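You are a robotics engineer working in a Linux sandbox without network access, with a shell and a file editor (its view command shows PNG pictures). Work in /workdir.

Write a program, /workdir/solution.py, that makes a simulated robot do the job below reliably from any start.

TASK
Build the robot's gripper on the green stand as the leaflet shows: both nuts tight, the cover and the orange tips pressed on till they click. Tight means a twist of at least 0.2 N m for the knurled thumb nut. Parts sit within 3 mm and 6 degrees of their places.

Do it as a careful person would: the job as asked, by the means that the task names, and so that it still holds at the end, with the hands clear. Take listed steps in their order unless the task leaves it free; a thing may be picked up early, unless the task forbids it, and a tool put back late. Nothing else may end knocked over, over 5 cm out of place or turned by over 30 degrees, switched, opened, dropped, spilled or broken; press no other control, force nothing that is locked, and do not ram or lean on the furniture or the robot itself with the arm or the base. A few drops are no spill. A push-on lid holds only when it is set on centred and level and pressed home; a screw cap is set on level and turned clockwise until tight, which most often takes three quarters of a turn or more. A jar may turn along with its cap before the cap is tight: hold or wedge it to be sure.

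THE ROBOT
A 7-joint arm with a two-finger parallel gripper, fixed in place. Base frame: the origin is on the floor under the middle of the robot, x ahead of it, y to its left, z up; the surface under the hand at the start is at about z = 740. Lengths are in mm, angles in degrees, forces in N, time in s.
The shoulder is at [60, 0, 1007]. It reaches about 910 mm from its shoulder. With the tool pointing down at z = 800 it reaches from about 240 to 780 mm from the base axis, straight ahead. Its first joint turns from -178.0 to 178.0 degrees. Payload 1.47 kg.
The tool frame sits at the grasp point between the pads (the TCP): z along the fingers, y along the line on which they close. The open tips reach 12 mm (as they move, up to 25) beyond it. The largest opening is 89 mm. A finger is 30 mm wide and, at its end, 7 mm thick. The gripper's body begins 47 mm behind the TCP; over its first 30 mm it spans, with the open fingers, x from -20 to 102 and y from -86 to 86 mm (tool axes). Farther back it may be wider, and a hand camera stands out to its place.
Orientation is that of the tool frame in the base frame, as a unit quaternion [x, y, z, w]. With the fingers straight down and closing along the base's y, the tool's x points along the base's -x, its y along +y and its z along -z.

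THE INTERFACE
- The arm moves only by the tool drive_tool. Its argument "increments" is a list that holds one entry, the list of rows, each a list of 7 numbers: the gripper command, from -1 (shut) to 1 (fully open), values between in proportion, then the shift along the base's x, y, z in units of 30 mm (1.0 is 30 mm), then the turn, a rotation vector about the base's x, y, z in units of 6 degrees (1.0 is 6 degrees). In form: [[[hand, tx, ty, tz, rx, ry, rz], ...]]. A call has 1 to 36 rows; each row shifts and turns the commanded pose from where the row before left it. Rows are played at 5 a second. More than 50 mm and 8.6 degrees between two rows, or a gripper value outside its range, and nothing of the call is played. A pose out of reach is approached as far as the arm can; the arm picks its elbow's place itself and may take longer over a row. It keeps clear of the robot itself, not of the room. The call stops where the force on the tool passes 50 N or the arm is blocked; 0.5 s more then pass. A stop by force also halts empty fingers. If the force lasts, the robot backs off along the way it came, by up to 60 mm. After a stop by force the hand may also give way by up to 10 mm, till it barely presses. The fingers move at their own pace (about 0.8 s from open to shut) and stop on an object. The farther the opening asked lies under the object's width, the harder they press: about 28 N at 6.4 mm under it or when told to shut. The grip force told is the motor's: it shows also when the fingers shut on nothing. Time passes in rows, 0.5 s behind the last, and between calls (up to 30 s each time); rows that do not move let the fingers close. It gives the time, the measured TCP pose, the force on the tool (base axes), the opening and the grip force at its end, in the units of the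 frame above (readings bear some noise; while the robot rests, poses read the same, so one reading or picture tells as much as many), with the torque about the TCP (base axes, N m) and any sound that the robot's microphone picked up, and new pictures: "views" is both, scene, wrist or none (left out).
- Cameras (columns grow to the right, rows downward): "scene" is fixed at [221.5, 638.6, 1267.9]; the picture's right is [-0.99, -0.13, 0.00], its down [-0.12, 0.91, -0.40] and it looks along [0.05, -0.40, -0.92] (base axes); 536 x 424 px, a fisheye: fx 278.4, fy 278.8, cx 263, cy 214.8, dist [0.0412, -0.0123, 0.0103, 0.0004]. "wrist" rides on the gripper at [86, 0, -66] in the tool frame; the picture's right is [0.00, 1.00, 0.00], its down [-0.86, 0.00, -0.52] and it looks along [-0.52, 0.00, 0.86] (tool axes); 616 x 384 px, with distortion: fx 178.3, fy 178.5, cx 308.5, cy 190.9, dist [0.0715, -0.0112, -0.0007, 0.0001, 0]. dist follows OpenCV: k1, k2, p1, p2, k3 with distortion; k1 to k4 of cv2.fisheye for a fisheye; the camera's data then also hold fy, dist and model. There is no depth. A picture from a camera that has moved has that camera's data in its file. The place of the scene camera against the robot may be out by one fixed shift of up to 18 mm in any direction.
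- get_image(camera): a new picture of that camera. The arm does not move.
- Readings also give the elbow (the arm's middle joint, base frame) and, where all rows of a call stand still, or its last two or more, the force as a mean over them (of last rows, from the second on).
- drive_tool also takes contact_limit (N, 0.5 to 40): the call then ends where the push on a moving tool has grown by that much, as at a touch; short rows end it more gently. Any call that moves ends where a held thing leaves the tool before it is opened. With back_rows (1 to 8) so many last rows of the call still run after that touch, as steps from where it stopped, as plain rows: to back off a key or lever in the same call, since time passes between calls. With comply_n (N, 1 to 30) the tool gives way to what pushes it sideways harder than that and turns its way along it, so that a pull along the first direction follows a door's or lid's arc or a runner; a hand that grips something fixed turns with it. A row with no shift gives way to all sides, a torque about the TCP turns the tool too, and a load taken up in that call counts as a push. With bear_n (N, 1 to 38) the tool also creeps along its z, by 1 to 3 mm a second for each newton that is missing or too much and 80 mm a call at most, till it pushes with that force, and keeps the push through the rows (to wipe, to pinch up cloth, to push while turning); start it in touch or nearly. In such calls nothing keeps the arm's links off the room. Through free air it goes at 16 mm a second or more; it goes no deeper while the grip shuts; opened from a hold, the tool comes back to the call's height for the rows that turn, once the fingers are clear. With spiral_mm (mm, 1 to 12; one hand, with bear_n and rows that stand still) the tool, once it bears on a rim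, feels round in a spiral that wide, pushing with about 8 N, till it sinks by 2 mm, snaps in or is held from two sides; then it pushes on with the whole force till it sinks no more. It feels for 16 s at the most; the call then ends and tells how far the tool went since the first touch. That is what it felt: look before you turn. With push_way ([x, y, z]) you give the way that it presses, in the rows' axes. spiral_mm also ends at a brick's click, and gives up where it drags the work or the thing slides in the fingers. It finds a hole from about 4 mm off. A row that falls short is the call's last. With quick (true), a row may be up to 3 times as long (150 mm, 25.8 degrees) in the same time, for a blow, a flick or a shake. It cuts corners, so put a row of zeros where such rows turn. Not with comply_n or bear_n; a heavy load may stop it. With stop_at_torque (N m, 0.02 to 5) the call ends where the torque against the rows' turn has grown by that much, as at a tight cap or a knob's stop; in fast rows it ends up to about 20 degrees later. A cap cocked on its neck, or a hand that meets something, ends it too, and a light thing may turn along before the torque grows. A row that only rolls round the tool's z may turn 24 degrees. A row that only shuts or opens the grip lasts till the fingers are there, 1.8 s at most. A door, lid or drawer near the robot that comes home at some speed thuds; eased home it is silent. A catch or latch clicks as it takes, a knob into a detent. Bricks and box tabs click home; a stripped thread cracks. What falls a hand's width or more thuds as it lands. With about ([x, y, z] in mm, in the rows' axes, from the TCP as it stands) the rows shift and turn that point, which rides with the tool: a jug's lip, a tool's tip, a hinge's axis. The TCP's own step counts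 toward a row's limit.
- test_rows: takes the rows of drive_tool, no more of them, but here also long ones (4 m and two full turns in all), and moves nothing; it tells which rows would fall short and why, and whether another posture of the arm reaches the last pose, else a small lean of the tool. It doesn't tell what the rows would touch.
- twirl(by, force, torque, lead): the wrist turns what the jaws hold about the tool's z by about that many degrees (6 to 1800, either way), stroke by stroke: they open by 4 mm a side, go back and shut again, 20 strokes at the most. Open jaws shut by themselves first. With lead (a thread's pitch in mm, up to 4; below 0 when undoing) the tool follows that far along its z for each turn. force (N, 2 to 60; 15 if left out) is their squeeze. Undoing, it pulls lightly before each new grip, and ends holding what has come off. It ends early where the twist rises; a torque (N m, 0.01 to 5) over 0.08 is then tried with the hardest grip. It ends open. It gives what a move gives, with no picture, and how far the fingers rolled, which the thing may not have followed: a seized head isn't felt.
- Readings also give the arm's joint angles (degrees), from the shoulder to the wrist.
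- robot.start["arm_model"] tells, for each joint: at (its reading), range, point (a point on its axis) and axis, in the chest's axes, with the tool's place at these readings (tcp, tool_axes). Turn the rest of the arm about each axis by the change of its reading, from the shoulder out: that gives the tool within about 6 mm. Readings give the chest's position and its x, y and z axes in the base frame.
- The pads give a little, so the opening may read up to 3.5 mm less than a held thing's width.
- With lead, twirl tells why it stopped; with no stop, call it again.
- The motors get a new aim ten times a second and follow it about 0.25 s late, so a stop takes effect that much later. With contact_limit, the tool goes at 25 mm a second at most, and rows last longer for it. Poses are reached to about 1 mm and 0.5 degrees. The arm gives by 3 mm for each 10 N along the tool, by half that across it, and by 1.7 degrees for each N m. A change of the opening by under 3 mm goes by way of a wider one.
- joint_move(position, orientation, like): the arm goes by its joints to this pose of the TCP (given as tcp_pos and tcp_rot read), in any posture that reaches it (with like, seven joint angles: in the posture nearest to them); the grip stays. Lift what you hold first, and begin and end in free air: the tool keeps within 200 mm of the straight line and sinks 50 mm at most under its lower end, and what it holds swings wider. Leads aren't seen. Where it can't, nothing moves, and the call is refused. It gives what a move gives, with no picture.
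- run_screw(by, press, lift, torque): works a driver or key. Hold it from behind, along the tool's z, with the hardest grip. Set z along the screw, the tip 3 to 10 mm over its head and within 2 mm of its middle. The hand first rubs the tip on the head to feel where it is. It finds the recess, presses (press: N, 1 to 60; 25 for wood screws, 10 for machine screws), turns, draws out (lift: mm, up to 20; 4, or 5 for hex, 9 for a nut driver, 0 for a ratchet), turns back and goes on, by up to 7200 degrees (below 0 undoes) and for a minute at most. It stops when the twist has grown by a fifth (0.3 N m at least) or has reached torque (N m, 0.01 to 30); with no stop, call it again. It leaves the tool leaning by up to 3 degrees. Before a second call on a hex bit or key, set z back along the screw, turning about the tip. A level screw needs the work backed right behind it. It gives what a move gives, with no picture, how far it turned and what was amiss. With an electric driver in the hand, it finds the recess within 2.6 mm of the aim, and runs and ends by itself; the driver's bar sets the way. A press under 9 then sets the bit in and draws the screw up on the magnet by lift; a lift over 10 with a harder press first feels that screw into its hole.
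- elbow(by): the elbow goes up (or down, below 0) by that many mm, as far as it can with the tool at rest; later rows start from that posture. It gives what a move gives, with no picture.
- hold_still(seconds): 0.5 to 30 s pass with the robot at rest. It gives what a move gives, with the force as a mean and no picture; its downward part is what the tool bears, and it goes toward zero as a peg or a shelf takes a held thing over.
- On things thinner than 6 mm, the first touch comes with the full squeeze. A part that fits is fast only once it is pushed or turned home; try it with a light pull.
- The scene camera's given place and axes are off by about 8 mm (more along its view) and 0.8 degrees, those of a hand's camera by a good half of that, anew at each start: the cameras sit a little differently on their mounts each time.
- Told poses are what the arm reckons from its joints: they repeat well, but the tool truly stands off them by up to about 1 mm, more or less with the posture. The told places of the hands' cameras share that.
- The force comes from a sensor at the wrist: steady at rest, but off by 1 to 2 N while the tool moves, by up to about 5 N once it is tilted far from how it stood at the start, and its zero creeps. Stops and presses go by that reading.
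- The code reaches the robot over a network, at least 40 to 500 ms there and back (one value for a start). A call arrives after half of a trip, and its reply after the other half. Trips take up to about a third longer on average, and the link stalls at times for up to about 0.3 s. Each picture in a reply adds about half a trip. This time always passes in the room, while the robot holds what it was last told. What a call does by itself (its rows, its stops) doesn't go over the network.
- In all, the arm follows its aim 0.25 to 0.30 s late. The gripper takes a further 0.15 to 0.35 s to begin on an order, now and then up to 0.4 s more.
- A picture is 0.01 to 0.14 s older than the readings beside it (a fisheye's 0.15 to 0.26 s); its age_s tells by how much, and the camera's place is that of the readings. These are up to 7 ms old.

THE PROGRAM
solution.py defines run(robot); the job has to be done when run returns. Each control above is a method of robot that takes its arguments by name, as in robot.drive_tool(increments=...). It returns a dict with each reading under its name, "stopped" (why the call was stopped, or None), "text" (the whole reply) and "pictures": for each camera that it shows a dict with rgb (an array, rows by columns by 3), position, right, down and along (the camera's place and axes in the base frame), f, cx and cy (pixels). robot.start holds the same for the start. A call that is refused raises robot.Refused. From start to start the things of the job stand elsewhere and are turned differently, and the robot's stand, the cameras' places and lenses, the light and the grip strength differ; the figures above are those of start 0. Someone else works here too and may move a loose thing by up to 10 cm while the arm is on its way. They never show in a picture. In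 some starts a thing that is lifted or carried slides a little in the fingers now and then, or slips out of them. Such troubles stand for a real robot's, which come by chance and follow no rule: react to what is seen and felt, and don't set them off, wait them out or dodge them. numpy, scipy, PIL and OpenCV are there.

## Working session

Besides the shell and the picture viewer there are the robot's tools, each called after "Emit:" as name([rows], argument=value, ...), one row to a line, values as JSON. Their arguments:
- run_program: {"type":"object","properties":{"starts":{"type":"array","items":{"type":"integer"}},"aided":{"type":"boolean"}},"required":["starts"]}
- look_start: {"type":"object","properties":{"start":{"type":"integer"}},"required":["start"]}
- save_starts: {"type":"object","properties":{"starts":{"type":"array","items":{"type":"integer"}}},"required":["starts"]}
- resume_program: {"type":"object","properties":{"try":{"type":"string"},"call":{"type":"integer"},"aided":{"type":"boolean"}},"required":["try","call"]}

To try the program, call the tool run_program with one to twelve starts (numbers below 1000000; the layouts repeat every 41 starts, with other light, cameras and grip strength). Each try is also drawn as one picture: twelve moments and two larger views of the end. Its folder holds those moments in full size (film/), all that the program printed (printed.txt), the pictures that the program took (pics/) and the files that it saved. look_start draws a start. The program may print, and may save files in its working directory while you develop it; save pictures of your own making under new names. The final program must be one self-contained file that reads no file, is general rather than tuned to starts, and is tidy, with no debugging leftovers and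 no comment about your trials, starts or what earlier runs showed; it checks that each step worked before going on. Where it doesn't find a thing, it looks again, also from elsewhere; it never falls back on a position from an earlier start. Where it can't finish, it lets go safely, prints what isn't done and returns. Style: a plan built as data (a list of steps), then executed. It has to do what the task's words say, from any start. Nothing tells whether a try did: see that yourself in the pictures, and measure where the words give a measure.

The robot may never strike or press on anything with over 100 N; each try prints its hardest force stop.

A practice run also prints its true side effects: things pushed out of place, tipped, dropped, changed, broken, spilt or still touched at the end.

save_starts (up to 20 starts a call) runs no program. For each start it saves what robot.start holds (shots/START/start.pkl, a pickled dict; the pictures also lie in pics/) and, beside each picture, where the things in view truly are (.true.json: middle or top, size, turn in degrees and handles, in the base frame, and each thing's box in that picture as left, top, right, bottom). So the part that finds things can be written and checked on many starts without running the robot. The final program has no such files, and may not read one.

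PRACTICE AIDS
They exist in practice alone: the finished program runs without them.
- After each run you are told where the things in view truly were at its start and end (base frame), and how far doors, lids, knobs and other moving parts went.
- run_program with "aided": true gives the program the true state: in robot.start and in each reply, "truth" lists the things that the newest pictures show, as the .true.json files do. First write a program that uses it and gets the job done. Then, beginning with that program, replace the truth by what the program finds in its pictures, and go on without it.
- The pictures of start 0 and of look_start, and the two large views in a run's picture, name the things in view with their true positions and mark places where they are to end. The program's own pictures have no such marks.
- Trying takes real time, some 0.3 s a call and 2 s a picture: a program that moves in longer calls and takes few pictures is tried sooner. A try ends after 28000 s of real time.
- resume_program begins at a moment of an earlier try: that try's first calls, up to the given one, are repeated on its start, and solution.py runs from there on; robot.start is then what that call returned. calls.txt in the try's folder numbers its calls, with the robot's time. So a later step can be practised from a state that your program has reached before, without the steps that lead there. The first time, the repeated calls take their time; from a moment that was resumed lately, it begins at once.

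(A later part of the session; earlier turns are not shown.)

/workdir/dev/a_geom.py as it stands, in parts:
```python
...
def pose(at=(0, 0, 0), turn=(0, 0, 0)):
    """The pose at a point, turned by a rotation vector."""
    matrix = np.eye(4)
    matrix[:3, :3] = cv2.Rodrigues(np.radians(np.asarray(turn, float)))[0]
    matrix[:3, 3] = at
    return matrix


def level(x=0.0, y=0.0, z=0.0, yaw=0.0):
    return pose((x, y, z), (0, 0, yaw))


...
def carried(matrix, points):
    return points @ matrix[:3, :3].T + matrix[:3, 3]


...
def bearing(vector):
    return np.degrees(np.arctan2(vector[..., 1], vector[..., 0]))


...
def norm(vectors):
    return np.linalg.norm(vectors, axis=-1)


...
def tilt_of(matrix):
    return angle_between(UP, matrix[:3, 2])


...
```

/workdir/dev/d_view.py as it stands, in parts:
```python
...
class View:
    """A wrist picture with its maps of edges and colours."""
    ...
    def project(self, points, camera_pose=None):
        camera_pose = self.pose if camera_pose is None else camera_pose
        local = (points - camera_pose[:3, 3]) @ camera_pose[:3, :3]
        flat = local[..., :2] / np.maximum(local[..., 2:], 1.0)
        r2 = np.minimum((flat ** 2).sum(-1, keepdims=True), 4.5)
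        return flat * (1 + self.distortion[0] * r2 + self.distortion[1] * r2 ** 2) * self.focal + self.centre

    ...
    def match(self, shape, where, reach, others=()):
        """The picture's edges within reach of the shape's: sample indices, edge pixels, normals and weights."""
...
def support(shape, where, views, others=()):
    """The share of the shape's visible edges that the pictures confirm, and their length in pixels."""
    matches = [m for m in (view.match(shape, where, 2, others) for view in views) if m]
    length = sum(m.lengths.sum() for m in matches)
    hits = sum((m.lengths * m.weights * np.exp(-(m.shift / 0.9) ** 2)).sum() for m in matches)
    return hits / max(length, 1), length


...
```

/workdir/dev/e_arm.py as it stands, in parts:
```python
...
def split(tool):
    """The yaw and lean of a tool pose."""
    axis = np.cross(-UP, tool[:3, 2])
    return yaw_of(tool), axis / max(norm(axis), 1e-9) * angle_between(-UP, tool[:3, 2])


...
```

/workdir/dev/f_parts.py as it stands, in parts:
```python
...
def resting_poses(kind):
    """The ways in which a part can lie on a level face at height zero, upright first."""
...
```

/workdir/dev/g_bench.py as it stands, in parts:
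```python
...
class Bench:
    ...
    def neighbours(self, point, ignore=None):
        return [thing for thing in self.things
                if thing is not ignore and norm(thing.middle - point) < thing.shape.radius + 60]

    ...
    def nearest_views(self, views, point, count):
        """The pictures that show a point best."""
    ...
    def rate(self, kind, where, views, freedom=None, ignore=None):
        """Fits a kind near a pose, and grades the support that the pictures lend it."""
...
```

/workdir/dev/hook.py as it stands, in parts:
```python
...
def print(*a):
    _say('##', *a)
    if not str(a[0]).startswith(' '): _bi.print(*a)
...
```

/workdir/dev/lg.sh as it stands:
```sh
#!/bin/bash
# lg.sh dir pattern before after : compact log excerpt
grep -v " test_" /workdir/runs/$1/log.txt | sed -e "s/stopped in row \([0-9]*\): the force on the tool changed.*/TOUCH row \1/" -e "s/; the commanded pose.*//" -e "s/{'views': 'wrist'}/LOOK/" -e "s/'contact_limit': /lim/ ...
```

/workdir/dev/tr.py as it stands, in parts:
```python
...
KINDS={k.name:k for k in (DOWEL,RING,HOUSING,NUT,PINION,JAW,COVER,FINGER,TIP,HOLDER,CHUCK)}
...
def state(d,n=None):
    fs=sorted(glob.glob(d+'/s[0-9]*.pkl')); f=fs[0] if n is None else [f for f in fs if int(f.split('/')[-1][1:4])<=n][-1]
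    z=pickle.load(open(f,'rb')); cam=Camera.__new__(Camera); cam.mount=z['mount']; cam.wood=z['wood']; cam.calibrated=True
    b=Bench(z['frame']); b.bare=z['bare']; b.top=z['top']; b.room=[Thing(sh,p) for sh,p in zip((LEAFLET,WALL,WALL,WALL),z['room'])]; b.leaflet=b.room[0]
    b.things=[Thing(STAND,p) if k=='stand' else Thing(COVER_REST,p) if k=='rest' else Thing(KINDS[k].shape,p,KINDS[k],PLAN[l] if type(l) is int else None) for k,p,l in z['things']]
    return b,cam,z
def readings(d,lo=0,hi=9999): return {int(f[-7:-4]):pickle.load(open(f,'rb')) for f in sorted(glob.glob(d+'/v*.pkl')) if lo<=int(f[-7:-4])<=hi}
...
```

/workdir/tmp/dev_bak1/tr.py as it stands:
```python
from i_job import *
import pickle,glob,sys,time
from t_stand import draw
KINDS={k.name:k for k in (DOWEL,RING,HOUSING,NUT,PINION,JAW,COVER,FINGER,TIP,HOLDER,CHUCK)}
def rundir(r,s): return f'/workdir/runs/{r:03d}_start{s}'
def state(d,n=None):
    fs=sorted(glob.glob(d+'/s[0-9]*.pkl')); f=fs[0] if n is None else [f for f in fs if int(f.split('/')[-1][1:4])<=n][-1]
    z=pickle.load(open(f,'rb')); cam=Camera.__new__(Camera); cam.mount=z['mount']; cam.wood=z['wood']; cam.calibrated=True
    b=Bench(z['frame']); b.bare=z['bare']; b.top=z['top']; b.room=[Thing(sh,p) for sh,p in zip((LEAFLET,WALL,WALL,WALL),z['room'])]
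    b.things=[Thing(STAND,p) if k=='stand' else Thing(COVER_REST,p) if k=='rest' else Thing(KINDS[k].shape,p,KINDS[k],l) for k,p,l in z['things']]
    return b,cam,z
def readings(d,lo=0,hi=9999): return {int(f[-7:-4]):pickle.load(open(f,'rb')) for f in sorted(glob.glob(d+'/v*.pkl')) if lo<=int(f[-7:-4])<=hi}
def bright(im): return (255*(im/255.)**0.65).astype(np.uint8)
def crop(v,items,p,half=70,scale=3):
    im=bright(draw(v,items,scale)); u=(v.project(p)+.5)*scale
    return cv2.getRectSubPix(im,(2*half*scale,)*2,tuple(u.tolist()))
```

```bash
cd /workdir/runs; for f in 0{14,15,16,17,18,19,20}_*/log.txt; do grep "^##" $f | grep -v "## gap\|## relocate\|## hand\|## touch\|## drift" | grep -B2 -A3 "slipped out" | grep "grasp\|lose\|sight" | head -4 | cut -c4-95 | sed "s/^/${f%%/*} /" ; done 2>/dev/null
```

```text
017_start14 grasp finger [98.9, -71.6, 0.0] y81.8 t0.0 direct True tilt 0 w30 h0.0 p0.0 q0.4
017_start14 grasp finger [84.8, -82.0, 22.2] y-97.2 t66.7 None
017_start34 grasp jaw [114.2, -200.9, 0.0] y117.1 t0.0 direct True tilt 10 w20 h1.0 p0.7 q0.9
017_start34 grasp jaw [96.4, -180.4, 0.0] y106.7 t0.0 direct True tilt 0 w20 h0.0 p0.1 q0.4
017_start34 grasp cover [244.9, -47.1, 12.0] y148.5 t0.0 direct True tilt 0 w56 h0.0 p0.3 q0.3
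018_start100 grasp pinion [-316.4, 36.5, 6.5] y90 t0 direct True lean 10/10 to t0 w20 h2.5 p1.5 q0.8
018_start100 lose pinion [-181.0, 17.0, 74.0]
018_start100 sight pinion 0.54 [-260.1, 25.8, 6.5] y90 t0 TRUTH d[1.0, -1.3, 0.5] yaw0.0 tilt0
018_start100 grasp pinion [-260.1, 25.8, 6.5] y90 t0 direct True lean 0/0 to t0 w20 h0.0 p1.1 q0.3
018_start101 grasp finger [191.1, 87.6, 31.0] y29 t0 direct True lean 0/0 to t0 w30 h0.0 p0.2 q0.4
018_start101 lose finger [137.0, 57.0, 82.0]
018_start101 sight finger 0.54 [154.6, 74.0, 31.0] y33 t0 TRUTH d[-0.4, 0.8, 0.0] yaw1.1 tilt0
018_start101 grasp finger [154.6, 74.0, 31.0] y33 t0 direct True lean 0/0 to t0 w30 h0.0 p0.1 q0.4
018_start104 grasp centring ring [141.1, 23.6, 14.0] y45 t0 direct True lean 0/0 to t0 w28 h0.0 p0.0 q0.2
018_start104 lose centring ring [141.0, 22.0, 31.0]
018_start104 sight centring ring 0.55 [143.0, 24.1, 14.0] y45 t0 TRUTH d[0.1, -1.2, 0.0] yaw0.0 tilt0
018_start104 grasp centring ring [143.0, 24.1, 14.0] y45 t0 direct True lean 0/0 to t0 w28 h0.0 p0.0 q0.2
018_start108 grasp jaw [-3.1, 72.3, 21.8] y-0 t0 direct True lean 0/0 to t0 w16 h1.5 p0.0 q0.0
018_start108 lose jaw [-3.0, 72.0, 112.0]
018_start108 sight jaw 0.66 [-2.8, 79.0, 21.8] y-7 t0 TRUTH d[1.3, -0.5, 0.3] yaw0.1 tilt0
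018_start108 grasp jaw [-2.8, 79.0, 21.8] y-7 t0 direct True lean 0/0 to t0 w20 h0.0 p0.3 q0.3
018_start111 lose thumb nut [-32.0, -129.0, 32.0]
018_start111 sight thumb nut 0.41 [-85.3, -0.7, 62.0] y-0 t0 TRUTH d[0.1, -0.3, -1.0] yaw0.0 tilt0
018_start111 sight thumb nut 0.41 [-85.2, -0.7, 62.0] y-0 t0 TRUTH d[-0.0, -0.3, -1.0] yaw0.0 tilt0
018_start111 sight thumb nut 0.38 [586.7, 155.4, 18.0] y45 t0 TRUTH d[-671.9, -156.4, 43.0] yaw0.0 tilt0
019_start109 grasp thumb nut [-7.7, -74.2, 18.0] y45 t0 direct True lean 0/0 to t0 w25 h0.0 p0.0 q0.2
019_start109 lose thumb nut [-56.0, -25.0, 120.0]
019_start109 sight thumb nut 0.68 [-46.3, -70.6, 12.5] y-158 t90 TRUTH d[-0.2, -0.3, 0.5] yaw-0.0 tilt90
019_start109 grasp thumb nut [-46.3, -70.6, 12.5] y-158 t90 direct False lean 28/65 to t0 w25 h5.0 p2.3 q
019_start113 grasp cover [273.7, -24.7, 16.0] y-164 t0 direct True lean 0/0 to t0 w56 h0.0 p0.2 q0.3
019_start113 lose cover [0.0, -0.0, 83.0]
019_start113 sight cover 0.63 [0.8, -0.3, 74.0] y-0 t0 TRUTH d[-0.7, 1.5, 0.0] yaw0.3 tilt0
019_start113 grasp finger [236.5, 110.8, 31.0] y-51 t0 direct True lean 18/18 to t0 w30 h1.0 p1.2 q1.2
019_start115 grasp jaw [61.4, -96.3, 21.8] y109 t0 direct True lean 0/0 to t0 w20 h0.0 p0.1 q0.4
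019_start115 lose jaw [45.0, -65.0, 119.0]
019_start115 sight jaw 0.74 [64.1, -101.4, 21.8] y104 t0 TRUTH d[0.1, 0.2, 0.3] yaw0.3 tilt0
019_start115 grasp jaw [64.1, -101.4, 21.8] y104 t0 direct True lean 0/0 to t0 w20 h0.0 p0.1 q0.4
020_start121 grasp thumb nut [-135.7, -40.8, 18.0] y90 t0 direct True lean 0/0 to t0 w25 h0.0 p0.2 q0.3
020_start121 lose thumb nut [-129.0, -39.0, 91.0]
020_start121 sight thumb nut 0.77 [-134.2, -36.6, 18.0] y90 t0 TRUTH d[0.4, -1.3, 0.0] yaw0.0 tilt0
020_start121 grasp thumb nut [-134.2, -36.6, 18.0] y90 t0 direct True lean 0/0 to t0 w25 h0.0 p0.2 q0.3
020_start124 grasp dowel pin [-320.5, 17.7, 22.0] y-162 t0 direct True lean 0/0 to t0 w12 h0.0 p0.0 q0.0
020_start124 lose dowel pin [-207.0, 14.0, 57.0]
020_start124 sight dowel pin 0.48 [-146.0, 147.3, 5.7] y-1 t90 TRUTH d[110.1, -147.8, 27.3] yaw-0.0 tilt0
020_start124 grasp dowel pin [-146.0, 147.3, 5.7] y-1 t90 None
020_start126 grasp thumb nut [-373.0, -182.7, 18.0] y135 t0 direct False lean 10/10 to t0 w25 h1.0 p0.9 q
020_start126 lose thumb nut [-287.0, -176.0, 41.0]
020_start126 sight thumb nut 0.62 [-372.3, -183.2, 18.0] y135 t0 TRUTH d[0.1, -0.9, 0.0] yaw0.0 tilt0
020_start126 grasp thumb nut [-372.3, -183.2, 18.0] y135 t0 direct True lean 0/0 to t0 w25 h0.0 p7.8 q0.3
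020_start130 grasp centring ring [-107.2, -214.3, 14.0] y45 t0 direct True lean 0/0 to t0 w28 h0.0 p0.0 q
020_start130 lose centring ring [-37.0, -81.0, 84.0]
020_start130 sight centring ring 0.5 [-92.3, -179.6, 14.0] y45 t0 TRUTH d[-1.1, -0.0, 0.0] yaw0.0 tilt0
020_start130 grasp centring ring [-92.3, -179.6, 14.0] y45 t0 direct True lean 0/0 to t0 w28 h0.0 p0.0 q0
```

```bash
cd /workdir/dev; W=220 ./lg.sh 020_start124 "slipped out" 9 3 1; sed -n 1,279p d_view.py
```

```text
## relocate dowel pin 0.5 [-0.2, -0.4, 0.0] TRUTH d[-0.5, 0.0, 0.0] yaw-0.0 tilt0
79 168.8 10 {lim4.0} [-320.5, 16.7, 50.2] y123.1 t0.0 F [0.2, 0.1, 0.0] w 26.1 j1,-1,7 
80 169.8 2 LOOK [-320.3, 16.9, 50.2] y123.1 t0.0 F [-0.3, 0.2, -0.2] w 26.1 j1,-1,7 
## relocate dowel pin 0.6 [0.7, -0.0, 0.0] TRUTH d[-1.0, -0.4, 0.0] yaw-0.0 tilt0
82 172.1 1  [-319.7, 17.5, 48.0] y123.1 t0.0 F [-0.4, 0.4, 0.0] w 12.1 j1,-1,7 
83 173.2 2  [-319.7, 17.5, 48.0] y123.1 t0.0 F [-0.7, 0.3, 0.0] w 12.1 j1,-1,7 
84 174.5 3 {lim12} [-319.1, 17.7, 57.3] y123.1 t0.0 F [-0.1, 0.2, -0.7] w 12.1 j1,-1,7 
86 177.0 19  [-207.5, 13.8, 82.6] y117.3 t0.3 F [1.2, 0.2, 0.0] w 0.0 j0,0,5 stopped in row 10: the held thing left the tool
## lose dowel pin [-207.0, 14.0, 57.0]
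## Setback: the dowel pin slipped out of the fingers.
87 178.0 2  [-210.8, 11.8, 97.0] y117.6 t0.3 F [-0.2, 0.1, 0.0] w 0.0 j0,0,5 
89 183.6 24  [-213.8, 48.8, 136.2] y-3.4 t27.1 F [-0.4, 0.4, 0.0] w 8.2 j-24,17,116 
90 184.6 2 LOOK [-213.9, 48.9, 136.5] y-3.4 t27.1 F [-0.4, 0.5, -0.1] w 8.2 j-24,17,116 
from c_hand import *
# ---------------------------------------------------------------- pictures

def chroma(rgb):
    logs = np.log(cv2.GaussianBlur(rgb.astype(np.float32), (0, 0), 1.0) + 6)
    return logs[..., 0] - logs[..., 1], logs[..., 1] - logs[..., 2], logs[..., 1]


def wood_colour(rgb):
    """The warmest of the picture's frequent colours: the bench top, to which all colours are referred."""
    red, yellow, light = chroma(rgb)
    counts = np.histogram2d(red[light > 3.5], yellow[light > 3.5], 200, [[-0.8, 1.2]] * 2)[0]
    counts = cv2.GaussianBlur(counts, (0, 0), 1.2)
    peaks = np.argwhere((counts == ndimage.maximum_filter(counts, 9)) & (counts > 0.04 * counts.max()))
    return peaks[peaks.sum(1).argmax()] * 0.01 - 0.795


class Camera:
    """What all wrist pictures share: the correction of the camera's told place, and the colour of the wood."""

    def __init__(self, picture):
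        self.mount = np.eye(4)
        self.calibrated = False
        self.wood = wood_colour(picture["rgb"])


class View:
    """A wrist picture with its maps of edges and colours."""
    BINS = 12

    def __init__(self, reading, camera):
        picture = reading["pictures"]["wrist"]
        self.camera = camera
        self.rgb = picture["rgb"]
        self.size = np.array(self.rgb.shape[1::-1])
        self.focal = np.array([picture["f"], picture["fy"]])
        self.centre = np.array([picture["cx"], picture["cy"]])
        self.distortion = picture["dist"][:2]
        self.told = pose(picture["position"])
        axes = np.array([picture["right"], picture["down"], picture["along"]]).T
        self.told[:3, :3] = Rotation.from_matrix(axes).as_matrix()
        self.tool = pose(reading["tcp_pos"], Rotation.from_quat(reading["tcp_rot"]).as_rotvec(degrees=True))
        self.opening = reading["grip_width"]
        self.image = np.log(cv2.GaussianBlur(self.rgb.astype(np.float32), (0, 0), 0.7) + 25)
        self.colours = self.classify()
        self.edges = None
        self.mask_hand()

    @property
    def pose(self):
        return self.told @ self.camera.mount

    @property
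    def eye(self):
        return self.pose[:3, 3]

    def project(self, points, camera_pose=None):
        camera_pose = self.pose if camera_pose is None else camera_pose
        local = (points - camera_pose[:3, 3]) @ camera_pose[:3, :3]
        flat = local[..., :2] / np.maximum(local[..., 2:], 1.0)
        r2 = np.minimum((flat ** 2).sum(-1, keepdims=True), 4.5)
        return flat * (1 + self.distortion[0] * r2 + self.distortion[1] * r2 ** 2) * self.focal + self.centre

    def classify(self):
        red, yellow, light = chroma(self.rgb)
        red, yellow = red - self.camera.wood[0], yellow - self.camera.wood[1]
        wood = np.hypot(red, yellow) < 0.075
        neutral = (yellow < -0.1) & (yellow > -0.45) & (np.abs(red - 0.55 * yellow) < 0.1)
        usual = np.median(light[wood]) if wood.any() else light.mean()
        return {"wood": wood,
                "grey": neutral,
                "black": (yellow < -0.1) & (red > -0.3) & (light < usual - 0.5),
                "green": (red < -0.27) & (yellow > -0.3) & (yellow < 0.02),
                "blue": (yellow < -0.42) & (red < -0.25),
                "brass": (yellow > 0.2) & (red > -0.04) & (red < 0.2),
                "orange": (red > 0.22) & (yellow > 0.05)}

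    def mask_hand(self):
        covered = np.zeros(self.rgb.shape[:2], np.uint8)
        for solid in finger_solids(self.opening):
            pixels = self.project(carried(self.tool, solid)).clip(-2000, 2000).astype(np.int32)
            cv2.fillConvexPoly(covered, cv2.convexHull(pixels), 1)
        rim = 5 if self.camera.calibrated else 41
        covered = cv2.dilate(covered, np.ones((rim, rim), np.uint8))
        covered[int(0.87 * self.size[1]):] = covered[:4] = covered[:, :4] = covered[:, -4:] = 1
        self.open = covered == 0
        self.edges = None

    def without(self, outlines):
        """A copy of the picture in which whatever lies along some outlines counts for nothing."""
        view, covered = copy(self), np.zeros(self.open.shape, np.uint8)
        for _, pixels, tangents in outlines:
            for pixel, half in zip(pixels, tangents / 2):
                cv2.line(covered, np.int32(pixel - half + 0.5), np.int32(pixel + half + 0.5), 1, 2)
        view.open, view.edges = self.open & (covered == 0), None
        return view

    def cells(self, pixels):
        """Row and column indices for pixel positions; those outside fall on the masked border."""
        cells = (pixels + 0.5).clip(0, self.size - 1).astype(np.intp)
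        return cells[..., 1], cells[..., 0]

    def shows(self, colour, points):
        cells = self.cells(self.project(points))
        return self.colours[colour][cells] & self.open[cells]

    def edge_maps(self):
        """For each direction of an edge, how clearly one runs at or next to each pixel: -127 (none) to 127."""
        if self.edges is None:
            gx, gy = (cv2.Sobel(self.image, cv2.CV_32F, *order) / 8 for order in ((1, 0), (0, 1)))
            xx, xy, yy = (cv2.GaussianBlur(p.sum(2), (0, 0), 0.7) for p in (gx * gx, gx * gy, gy * gy))
            maps = []
            for angle in np.arange(self.BINS) * np.pi / self.BINS:
                c, s = np.cos(angle), np.sin(angle)
                across = (s * s * xx - 2 * s * c * xy + c * c * yy).clip(0)
                strength = (np.sqrt(across) - 1.5 * np.sqrt((xx + yy - across).clip(0))).clip(0)
                clear = cv2.GaussianBlur(strength / (strength + 0.035), (0, 0), 0.8)
                maps.append(np.where(self.open, (clear - 0.22) * 160, 0).astype(np.int8))
            self.edges = np.array(maps)
        return self.edges

    def outline(self, shape, where, others=()):
        """The edge samples of a shape that this picture shows: their indices, pixels and pixel tangents."""
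        index = shape.shown(carried(inverse(where), self.eye))
        points = carried(where, shape.points[index])
        ahead = (points - self.eye) @ self.pose[:3, 2] > 0.4 * norm(points - self.eye)
        index, points = index[ahead], points[ahead]
        for other in others:
            free = ~other.hides(points, self.eye)
            index, points = index[free], points[free]
        pixels = self.project(points)
        return index, pixels, self.project(points + shape.tangents[index] @ where[:3, :3].T) - pixels

    def match(self, shape, where, reach, others=()):
        """The picture's edges within reach of the shape's: sample indices, edge pixels, normals and weights."""
        index, pixels, tangents = self.outline(shape, where, others)
        keep = self.open[self.cells(pixels)] & (norm(tangents) > 0.25)
        index, pixels, tangents = index[keep], pixels[keep], tangents[keep]
        if len(index) < 3:
            return None
        lengths = norm(tangents)
        tangents = tangents / lengths[:, None]
        normals = tangents[:, ::-1] * [1, -1]
        steps = np.arange(-reach - 1.5, reach + 1.6, 0.5)
        lines = (pixels[:, None] + normals[:, None] * steps[:, None]).astype(np.float32)
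        profile = sum(cv2.remap(self.image, lines + np.float32(k * tangents[:, None]), None, cv2.INTER_CUBIC,
                                borderMode=cv2.BORDER_REPLICATE) for k in (-1, 0, 1)) / 3
        slope = norm(profile[:, 2:] - profile[:, :-2])
        inner, steps = slope[:, 1:-1], steps[2:-2]
        peaks = (inner >= slope[:, 2:]) & (inner > slope[:, :-2])
        merit = peaks * np.sqrt(inner) * np.exp(-(steps / reach) ** 2)
        best, rows = merit.argmax(1), np.arange(len(index))
        before, peak, after = (slope[rows, best + k] for k in range(3))
        shift = steps[best] + 0.25 * (before - after) / np.minimum(before - 2 * peak + after, -1e-9)
        weights = ((peak - 0.02) / 0.08).clip(0, 1) * (merit.max(1) > 0)
        shift = np.where(weights > 0, shift, 0)
        return Match(self, shape.points[index], pixels + normals * shift[:, None], normals, weights, lengths, shift)


class Match:
    """Edge samples of a shape paired with the edges found for them in one picture."""

    def __init__(self, view, points, pixels, normals, weights, lengths, shift):
        self.view, self.points, self.pixels, self.normals = view, points, pixels, normals
        self.weights, self.lengths, self.shift = weights, lengths, shift

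    def misses(self, where, mount):
        seen = self.view.project(carried(where, self.points), self.view.told @ mount)
        return ((seen - self.pixels) * self.normals).sum(1) * self.weights


# ---------------------------------------------------------------- fitting shapes to pictures

SLIDE, FLAT, FREE = (0, 1), (0, 1, 5), (0, 1, 2, 3, 4, 5)


def nudged(where, pivot, change):
    """A pose shifted and turned about a pivot by six numbers."""
    return level(*pivot) @ pose(change[:3], change[3:]) @ level(*-pivot) @ where


def settle(misses, count, scale, stiffness=0.05):
    """Robust Gauss-Newton steps from zero on a function that gives misses in pixels."""
    values = np.zeros(count)
    for _ in range(3):
        now = misses(values)
        slopes = np.column_stack([(misses(values + step) - now) * 100 for step in 0.01 * np.eye(count)])
        weighted = slopes.T / (1 + (now / scale) ** 2)
        values -= np.linalg.solve(weighted @ slopes + stiffness * np.eye(count), weighted @ now + stiffness * values)
    return values


def refine(shape, where, views, freedom=FLAT, reaches=(4, 3, 2, 2), others=()):
    """The pose near a given one at which the shape's edges lie on those of the pictures."""
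    spread = np.eye(6)[list(freedom)]
    for reach in reaches:
        matches = [m for m in (view.match(shape, where, reach, others) for view in views) if m]
        if not matches:
            break
        pivot = carried(where, shape.middle * [freedom == FREE, freedom == FREE, 1])

        def misses(values):
            trial = nudged(where, pivot, values @ spread)
            return np.concatenate([m.misses(trial, m.view.camera.mount) for m in matches])

        where = nudged(where, pivot, settle(misses, len(freedom), 0.25 * reach) @ spread)
    return where


def support(shape, where, views, others=()):
    """The share of the shape's visible edges that the pictures confirm, and their length in pixels."""
    matches = [m for m in (view.match(shape, where, 2, others) for view in views) if m]
    length = sum(m.lengths.sum() for m in matches)
    hits = sum((m.lengths * m.weights * np.exp(-(m.shift / 0.9) ** 2)).sum() for m in matches)
    return hits / max(length, 1), length


def best_shifted(shape, poses, views, offsets, others=()):
    """Of some poses, each shifted by each of some offsets, the one whose edges the pictures show most clearly."""
    best = (-np.inf, None)
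    for where in poses:
        scores = np.zeros(len(offsets))
        for view in views:
            index, pixels, tangents = view.outline(shape, where, others)
            points = carried(where, shape.points[index])
            slopes = np.stack([view.project(points + axis) - pixels for axis in np.eye(3)], 1)
            rows, columns = view.cells(np.float32(pixels[:, None]) + np.float32(offsets) @ np.float32(slopes))
            bins = np.round(np.arctan2(tangents[:, 1], tangents[:, 0]) / np.pi * View.BINS).astype(int) % View.BINS
            scores += norm(tangents) @ view.edge_maps()[bins[:, None], rows, columns]
        if scores.max() > best[0]:
            best = (scores.max(), level(*offsets[scores.argmax()]) @ where)
    return best[1]


def scan(shape, rest, views, centre, half, step, yaws):
    """The best pose of a resting shape among the given yaws and a square grid of places."""
    offsets = ground_grid(*[np.arange(-half, half + 0.1, step)] * 2).reshape(-1, 3)
    return best_shifted(shape, [level(*centre[:2], 0, yaw) @ rest for yaw in yaws], views, offsets)


def slipped_pose(shape, where, view):
    """The pose of a held shape if a picture shows that it has slid down or turned between the pads, else None."""
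    pivot = carried(view.tool, (tip_reach(view.opening) - 4) * UP)
    across = view.tool[:3, 1]
    down = across * across[2] - UP
    for turns, margin in ((range(-2, 3, 2), 0.1), (range(-24, 25, 2), 0.33)):
        poses = [nudged(level(*slide * down) @ where, pivot, [0, 0, 0, *turn * across])
                 for slide in range(0, 15, 3) for turn in turns]
        seen = best_shifted(shape, poses, [view], np.outer(np.arange(-1.5, 1.6, 0.5), down))
        slide = (carried(seen @ inverse(where), pivot) - pivot) @ down
        moved = slide > 3.2 or norm(turn_of(seen @ inverse(where))) > 5
        if moved and support(shape, seen, [view])[0] > support(shape, where, [view])[0] + margin:
            return seen
    return None


def calibrate(shape, where, views):
    """Corrects the camera's mount so that all pictures agree on a fixed shape; gives the shape's pose."""
    camera = views[0].camera
    guesses = [where] * len(views)
    if not camera.calibrated:
        yaws = bearing(where[:, 0]) + np.arange(-3, 3.1, 1.5)
        guesses = [refine(shape, scan(shape, level(z=TABLE), [view], where[:2, 3], 24, 2, yaws), [view], FREE)
                   for view in views]
    for reach in (3, 4, 3, 2, 2):
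        matches = [m for m in (view.match(shape, guess, reach) for view, guess in zip(views, guesses)) if m]

        def trial(values):
            return where @ level(values[0], values[1], 0, values[2]), camera.mount @ pose(values[3:6], values[6:])

        def misses(values):
            return np.concatenate([m.misses(*trial(values)) for m in matches])

        where, camera.mount = trial(settle(misses, 9, 0.25 * reach if camera.calibrated else 5))
        camera.calibrated = True
        guesses = [where] * len(views)
    for view in views:
        view.mask_hand()
    return where
```

```bash
cd /workdir/dev; cat t_seek.py t_stock.py t_show.py; sed -n 1,12p t_stand.py; grep -n "## sight\|LOOK\|views" ../runs/020_start124/log.txt | awk '{print $1,$2,$3,$4,$5,$6,$7,$8}' | sed -n 14,60p | cut -c1-90
```

```text
from t_show import *
def replay(r,s,kind,n0,n1,point,step=None):
    d=rundir(r,s); b,cam,z=state(d,n0); R=readings(d,n0+1,n1); V=[View(q,cam) for q in R.values()]
    p=carried(b.frame,np.array(point,float)); seats=[] if step is None else [raised(b.frame@step.place,step.depth*k) for k in (0,.5,1)]
    t=time.time(); o=b.sight(kind,V,p,b.around(p,200),seats+b.dowel_seats()*(kind is DOWEL))
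    print(kind.name,len(V),'%.2f'%o.score,o.pose is not None and (carried(inverse(b.frame)@o.pose,kind.shape.middle).round(1),round(tilt_of(o.pose))),'%.0fs'%(time.time()-t))
    return b,V,o
if __name__=='__main__':
    replay(17,14,FINGER,455,462,(85,-64,60),PLAN[10])
from t_show import *
from collections import Counter
KEYS.update({'dowel block':'dowel block','collet chuck':'chuck'})
def stock(d):
    n0=int(sorted(glob.glob(d+'/s[0-9]*.pkl'))[0].split('/')[-1][1:4]); b,cam,z=state(d); R=readings(d,6,n0); V=[View(r,cam) for r in R.values()]
    b.things=b.things[:1]; centre=b.frame[:3,3]; needed=Counter(s.kind for s in PLAN); t0=time.time(); sc={}
    old=b.rate
    def rate(k,*a,**kw):
        o=old(k,*a,**kw); sc[id(o.pose)]=o.score; keep.append(o); return o
    keep=[]; b.rate=rate
    for grade,kind in product((CLEAR,SURE),(HOUSING, COVER, HOLDER, RING, PINION, TIP, CHUCK, JAW, FINGER, NUT, DOWEL)):
        b.search(kind, needed[kind] or (4 if kind is CHUCK else 1), V, b.around(centre, 700 if kind is CHUCK else 520), grade)
    tr={'truth':[t for r in R.values() for t in r['truth']]}; o=[]
    for p in b.things:
        if p.kind:
            w,t=true_pose(p.kind,tr,p.middle); w[2,3]=p.pose[2,3]; e=mismatch(p.kind,w,p.pose)
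            if e>5 or sc[id(p.pose)]<0.36 and p.kind not in (DOWEL,CHUCK): o.append('%s s%.2f e%.0f'%(p.kind.name,sc[id(p.pose)],e))
    print(d[-12:],'%.0fs'%(time.time()-t0),'chucks',len(b.parts(CHUCK)),'missing',[k.name for k in needed if len(b.parts(k))<needed[k]],o,flush=True)
for r in sys.argv[1:]:
    for d in sorted(glob.glob('../runs/%s*'%r)): stock(d)
from tr import *
np.set_printoptions(suppress=True)
KEYS = {'dowel pin': 'dowel pin', 'centring ring': 'centring ring', 'housing': 'housing', 'thumb nut': 'thumb nut', 'pinion': 'pinion', 'jaw': 'jaw', 'cover': 'gripper cover', 'finger': 'gripper finger', 'orange tip': 'grip tip'}
def true_pose(kind,r,near):
    t=min([t for t in r['truth'] if KEYS[kind.name] in t['name']],key=lambda t:norm(np.array(t['centre'])-near))
    return level(*t['centre'],t['yaw'])@level(*-kind.shape.middle),t
if __name__=='__main__':
    ims=[]
    for r_,s,n in ((17,14,39),(17,14,47),(17,14,98),(17,14,104),(17,14,58),(17,14,69)):
        d=rundir(r_,s); b,cam,z=state(d,n); r=readings(d,n,n)[n]; v=View(r,cam); w,t=true_pose(DOWEL,r,v.tool[:3,3]); c=np.array(t['centre'])
        ims.append(np.vstack([crop(v,[],c,26,4),crop(v,[(DOWEL.shape,w)],c,26,4)]))
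    print(t)
    cv2.imwrite('../tmp/a.png',np.hstack(ims))
from d_view import *
import pickle,time,sys
ST=stand_shape()
def share(view,colour,points):
    c=view.cells(view.project(points)); o=view.open[c]
    return (view.colours[colour][c]&o).sum()/max(o.sum(),1), o.mean()
def find_stand(view):
    eye=view.eye; g=np.arange(-700,701,5.); P=np.stack(np.meshgrid(g+eye[0],g+eye[1],[TABLE+15]),-1)[:,:,0]
    c=view.cells(view.project(P)); green=(view.colours['green'][c]&view.open[c]).astype(np.float32)
    grey=(view.colours['grey'][c]&view.open[c]).astype(np.float32); wood=(view.colours['wood'][c]&view.open[c]).astype(np.float32); op=view.open[c].astype(np.float32)
    k=np.arange(-32,33)*5.; K=np.stack(np.meshgrid(k,k),-1); best=[]
    for yaw in range(0,180,4):
31:38 63.0 drive 2 {'views': 'wrist'} [195.2, -212.7,
33:41 66.5 drive 2 {'views': 'wrist'} [345.8, -187.6,
35:44 70.5 drive 2 {'views': 'wrist'} [371.9, 24.5,
37:47 74.1 drive 2 {'views': 'wrist'} [211.5, 15.4,
58:50 110.6 drive 2 {'views': 'wrist'} [-273.8, 32.2,
63:54 116.0 drive 2 {'views': 'wrist'} [-274.1, 31.6,
70:61 125.1 drive 2 {'views': 'wrist'} [-35.8, 0.3,
86:74 160.3 drive 2 {'views': 'wrist'} [-35.8, -1.1,
91:77 165.3 drive 2 {'views': 'wrist'} [-320.8, 18.2,
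95:80 169.8 drive 2 {'views': 'wrist'} [-320.3, 16.9,
106:90 184.6 drive 2 {'views': 'wrist'} [-213.9, 48.9,
108:93 189.6 drive 2 {'views': 'wrist'} [-173.5, 19.8,
111:97 195.8 drive 2 {'views': 'wrist'} [-169.7, 22.2,
114:101 201.8 drive 2 {'views': 'wrist'} [-237.1, 34.6,
116:## sight dowel pin 0.48 [-146.0, 147.3, 5.7]
122:105 224.5 drive 2 {'views': 'wrist'} [-146.3, 143.4,
124:108 231.1 drive 2 {'views': 'wrist'} [-120.0, 127.7,
127:112 237.3 drive 2 {'views': 'wrist'} [-121.3, 127.8,
130:116 242.9 drive 2 {'views': 'wrist'} [-128.5, 151.6,
131:## sight dowel pin 0.38 [-214.0, 196.3, 5.7]
134:120 249.8 drive 2 {'views': 'wrist'} [-132.2, 157.1,
136:123 254.6 drive 2 {'views': 'wrist'} [-115.7, 113.3,
138:126 259.5 drive 2 {'views': 'wrist'} [-168.7, 143.4,
140:129 264.3 drive 2 {'views': 'wrist'} [-267.0, 191.0,
142:## sight dowel pin 0.36 [-173.9, 154.7, 18.6]
145:133 276.5 drive 2 {'views': 'wrist'} [53.4, 12.4,
147:136 280.1 drive 2 {'views': 'wrist'} [-104.5, 23.8,
149:139 283.8 drive 2 {'views': 'wrist'} [-266.7, 27.3,
151:142 287.6 drive 2 {'views': 'wrist'} [-252.2, -165.0,
153:145 291.4 drive 2 {'views': 'wrist'} [-77.9, -196.5,
155:148 294.8 drive 2 {'views': 'wrist'} [64.1, -214.8,
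157:151 298.1 drive 2 {'views': 'wrist'} [195.4, -212.4,
159:154 301.7 drive 2 {'views': 'wrist'} [346.1, -187.9,
162:158 306.8 drive 2 {'views': 'wrist'} [372.8, 25.5,
164:161 310.4 drive 2 {'views': 'wrist'} [211.4, 14.5,
166:## sight dowel pin 0.36 [168.5, 147.8, 17.0]
168:164 321.6 drive 2 {'views': 'wrist'} [143.7, 122.6,
171:168 331.8 drive 2 {'views': 'wrist'} [127.5, 122.5,
173:## sight dowel pin 0.33 [571.0, 160.2, 5.7]
177:172 346.1 drive 2 {'views': 'wrist'} [564.1, 154.1,
182:175 352.0 drive 2 {'views': 'wrist'} [529.1, 151.2,
184:178 356.8 drive 2 {'views': 'wrist'} [391.3, 106.0,
187:182 363.0 drive 2 {'views': 'wrist'} [396.6, 103.1,
190:186 368.6 drive 2 {'views': 'wrist'} [516.0, 161.5,
191:## sight dowel pin 0.4 [575.4, 165.1, 5.7]
194:190 374.1 drive 2 {'views': 'wrist'} [482.5, 172.2,
196:193 378.9 drive 2 {'views': 'wrist'} [466.1, 172.2,
```

```bash
cd /workdir/dev; cat > t_back.py <<'E'
from t_show import *
import re
def stock(d):
    n0=int(sorted(glob.glob(d+'/s[0-9]*.pkl'))[0].split('/')[-1][1:4]); b,cam,z=state(d); R=readings(d,6,n0); V=[View(r,cam) for r in R.values()]
    for v in V:
        cov=np.zeros(v.open.shape,np.uint8)
        for t in b.things:
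            if t.kind and t.kind.grips:
                pts=carried(t.pose,t.shape.corners)
                if ((pts-v.eye)@v.pose[:3,2]>0.3*norm(pts-v.eye)).all():
                    cv2.fillConvexPoly(cov,cv2.convexHull(v.project(pts).clip(-2000,2000).astype(np.int32)),1)
        v.open=v.open&(cv2.dilate(cov,np.ones((5,5),np.uint8))==0)
    return b,V
for d in sys.argv[1:]:
    d='/workdir/runs/'+d
    L=[l for l in open(d+'/log.txt') if l.startswith('## sight')]
    if not L: continue
    b,V=stock(d); b.things=[t for t in b.things if not(t.kind and t.kind.grips)]
    for l in L[:16]:
        m=re.match(r'## sight (\D+) ([\d.]+) \[(.*?)\] y(\S+) t(\d+) TRUTH d\[(.*?)\]',l)
        if not m: continue
        kind=KINDS[m[1]]; mid=np.array(eval(m[3])); err=norm(np.array(eval(m[6])))
        rest=min(resting_poses(kind),key=lambda r:abs(tilt_of(r)-int(m[5])))
        best=None
        w=level(yaw=float(m[4])-bearing(rest[:,0]))@rest; w[:3,3]+=mid-carried(w,kind.shape.middle); w=b.frame@w
        vs=b.nearest_views(V,carried(w,kind.shape.middle),5); sh,ln=support(kind.shape,w,vs,[b.leaflet]+b.neighbours(w[:3,3]))
        print(d[-12:],kind.name,m[2],mid,'TRUE' if err<6 else 'false','old %.2f len %.0f'%(sh*ln/(ln+30),ln),'refined %.2f'%b.rate(kind,w,V).score,flush=True)
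E
cd ../runs; D=$(grep -l "## sight" 0{19,20}_*/log.txt | cut -d/ -f1); cd ../dev; OMP_NUM_THREADS=1 python t_back.py $D
```

```text
019_start103 thumb nut 0.65 [  36.6 -116.8   18. ] TRUE old 0.01 len 868 refined 0.02
019_start106 orange tip 0.64 [179.9 -18.6  11. ] TRUE old 0.06 len 273 refined 0.08
019_start109 thumb nut 0.68 [-46.3 -70.6  12.5] TRUE old 0.08 len 910 refined 0.08
019_start109 thumb nut 0.71 [ 211.7 -154.9   18. ] TRUE old 0.02 len 664 refined 0.03
019_start109 thumb nut 0.71 [ -15.5 -163.5   18. ] TRUE old 0.02 len 968 refined 0.02
019_start109 thumb nut 0.65 [ 198.2 -105.2   12.5] TRUE old 0.02 len 783 refined 0.03
019_start109 thumb nut 0.69 [ -16.1 -163.5   18. ] TRUE old 0.02 len 983 refined 0.02
019_start109 jaw 0.73 [ 265.7 -144.6   21.7] TRUE old 0.05 len 978 refined 0.07
019_start111 pinion 0.74 [ 287.2 -133.5    6.5] TRUE old 0.72 len 532 refined 0.72
019_start111 housing 0.68 [ 175.7 -134.9   23. ] TRUE old 0.03 len 5510 refined 0.03
019_start111 finger 0.62 [ 412.2 -106.2   31. ] TRUE old 0.00 len 0 refined 0.00
019_start111 finger 0.61 [ 412.3 -106.2   31. ] TRUE old 0.00 len 0 refined 0.00
019_start113 thumb nut 0.65 [ 216.4 -123.3   18. ] TRUE old 0.04 len 644 refined 0.05
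019_start113 cover 0.63 [ 0.8 -0.3 74. ] TRUE old 0.11 len 4556 refined 0.18
019_start113 finger 0.59 [220.5 -85.8  31. ] TRUE old 0.04 len 1735 refined 0.05
019_start114 pinion 0.26 [ 366.9 -239.5   10.3] false old 0.21 len 443 refined 0.22
019_start114 pinion 0.24 [386.5 224.   10.3] false old 0.18 len 441 refined 0.17
019_start114 centring ring 0.31 [143.9 -19.6  13.7] false old 0.10 len 177 refined 0.15
019_start114 centring ring 0.3 [142.6 -20.3  14. ] false old 0.12 len 152 refined 0.11
019_start114 centring ring 0.41 [-255.3  226.5   14. ] TRUE old 0.56 len 286 refined 0.60
019_start114 centring ring 0.28 [142.6 -20.1  14. ] false old 0.13 len 155 refined 0.13
019_start114 centring ring 0.21 [145.4 -36.1  13.7] false old 0.08 len 234 refined 0.14
019_start114 centring ring 0.3 [144.9 -19.5  13.7] false old 0.10 len 187 refined 0.18
019_start114 centring ring 0.25 [146.8 -19.4  13.7] false old 0.03 len 185 refined 0.05
019_start114 centring ring 0.26 [142.8 -19.2  14. ] false old 0.14 len 141 refined 0.14
019_start115 jaw 0.74 [  64.1 -101.4   21.8] TRUE old 0.06 len 333 refined 0.00
019_start118 thumb nut 0.7 [283.8 -35.7  18. ] TRUE old 0.03 len 861 refined 0.04
019_start119 centring ring 0.53 [94.7 96.  14. ] TRUE old 0.01 len 1012 refined 0.01
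019_start119 thumb nut 0.64 [ 267.8 -155.1   18. ] TRUE old 0.03 len 637 refined 0.03
019_start119 thumb nut 0.58 [-319.7 -182.7   18. ] TRUE old 0.04 len 764 refined 0.05
019_start119 finger 0.48 [ 275.8 -143.    31. ] TRUE old 0.04 len 1647 refined 0.05
020_start114 centring ring 0.66 [-254.8  226.6   14. ] TRUE old 0.00 len 0 refined 0.00
020_start114 centring ring 0.68 [-255.2  226.6   14. ] TRUE old 0.00 len 0 refined 0.00
020_start114 centring ring 0.71 [ 121.2 -152.3   14. ] TRUE old 0.03 len 1099 refined 0.03
020_start114 thumb nut 0.62 [-316.5  -35.2   18. ] TRUE old 0.05 len 687 refined 0.06
020_start114 jaw 0.67 [ -45.6 -121.    21.8] TRUE old 0.03 len 2805 refined 0.03
020_start120 thumb nut 0.67 [-112.4 -127.5   18. ] TRUE old 0.04 len 821 refined 0.04
020_start120 finger 0.27 [-28.9  13.5 114. ] false old 0.11 len 2714 refined 0.11
020_start120 finger 0.28 [-42.6  -5.7 109. ] false old 0.09 len 2628 refined 0.13
020_start120 finger 0.41 [587.7  44.9  31. ] false old 0.09 len 1743 refined 0.11
020_start120 finger 0.34 [555.  113.4  10. ] false old 0.12 len 1165 refined 0.13
020_start120 jaw 0.41 [ 4.5 59.  25.6] false old 0.11 len 1850 refined 0.12
020_start120 jaw 0.34 [184.8 -28.8  21.8] false old 0.12 len 107 refined 0.25
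020_start120 jaw 0.43 [625.5  27.1  21.7] false old 0.23 len 1937 refined 0.25
020_start120 jaw 0.32 [582.6 180.   16.7] false old 0.14 len 1472 refined 0.16
020_start120 jaw 0.29 [585.1 180.8   7.9] false old 0.23 len 1512 refined 0.22
020_start120 jaw 0.3 [569.3 188.8  10.6] false old 0.19 len 1612 refined 0.22
020_start120 jaw 0.29 [-18.    1.5  84.8] false old 0.10 len 3066 refined 0.10
020_start120 jaw 0.28 [586.2 172.2  29.5] false old 0.16 len 1447 refined 0.20
020_start120 jaw 0.36 [591.9 -84.5  21.8] false old 0.07 len 2188 refined 0.08
020_start120 jaw 0.33 [628.7  27.1  16.7] false old 0.19 len 1583 refined 0.22
020_start120 jaw 0.32 [628.5  27.1  16.7] false old 0.19 len 1583 refined 0.21
020_start121 thumb nut 0.77 [-134.2  -36.6   18. ] TRUE old 0.11 len 78 refined 0.00
020_start124 dowel pin 0.48 [-146.   147.3    5.7] false old 0.37 len 503 refined 0.38
020_start124 dowel pin 0.38 [-214.   196.3    5.7] false old 0.25 len 136 refined 0.31
020_start124 dowel pin 0.36 [-173.9  154.7   18.6] false old 0.27 len 309 refined 0.36
020_start124 dowel pin 0.36 [168.5 147.8  17. ] false old 0.28 len 344 refined 0.28
020_start124 dowel pin 0.33 [571.  160.2   5.7] false old 0.26 len 204 refined 0.31
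020_start124 dowel pin 0.4 [575.4 165.1   5.7] false old 0.33 len 206 refined 0.33
020_start124 dowel pin 0.47 [587.2 153.2   5.7] false old 0.42 len 165 refined 0.47
020_start124 dowel pin 0.38 [575.1 153.4  17. ] false old 0.31 len 153 refined 0.31
020_start124 dowel pin 0.32 [575.2 152.3  17. ] false old 0.31 len 153 refined 0.35
020_start124 dowel pin 0.36 [576.8 163.9   5.7] false old 0.27 len 194 refined 0.36
020_start124 dowel pin 0.36 [576.8 163.9   5.7] false old 0.27 len 194 refined 0.36
020_start124 dowel pin 0.36 [578.3 201.9   5.7] false old 0.16 len 167 refined 0.37
020_start124 dowel pin 0.42 [580.2 164.6   5.7] false old 0.24 len 195 refined 0.31
020_start124 dowel pin 0.42 [580.2 164.6   5.7] false old 0.24 len 195 refined 0.31
020_start124 dowel pin 0.44 [-132.9  148.     5.7] false old 0.43 len 475 refined 0.44
020_start124 dowel pin 0.32 [-26.9 154.9  18.3] false old 0.15 len 447 refined 0.15
020_start126 thumb nut 0.47 [-373.  -182.7   18. ] TRUE old 0.07 len 821 refined 0.08
020_start126 thumb nut 0.62 [-372.3 -183.2   18. ] TRUE old 0.07 len 818 refined 0.08
020_start127 thumb nut 0.69 [  47.7 -159.9   18. ] TRUE old 0.03 len 735 refined 0.03
020_start128 thumb nut 0.61 [  20.2 -103.6   18. ] TRUE old 0.01 len 877 refined 0.01
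020_start129 thumb nut 0.7 [-333.1  -60.9   18. ] TRUE old 0.05 len 622 refined 0.05
020_start129 thumb nut 0.74 [  95.5 -148.    18. ] TRUE old 0.03 len 895 refined 0.03
020_start130 centring ring 0.5 [ -92.3 -179.6   14. ] TRUE old 0.07 len 886 refined 0.08
020_start130 housing 0.58 [ 189.5 -115.5   23. ] TRUE old 0.02 len 5496 refined 0.02
020_start130 finger 0.51 [  12.8 -176.    31. ] TRUE old 0.06 len 1799 refined 0.05
020_start131 thumb nut 0.68 [  51.6 -171.8   18. ] TRUE old 0.02 len 688 refined 0.02
```

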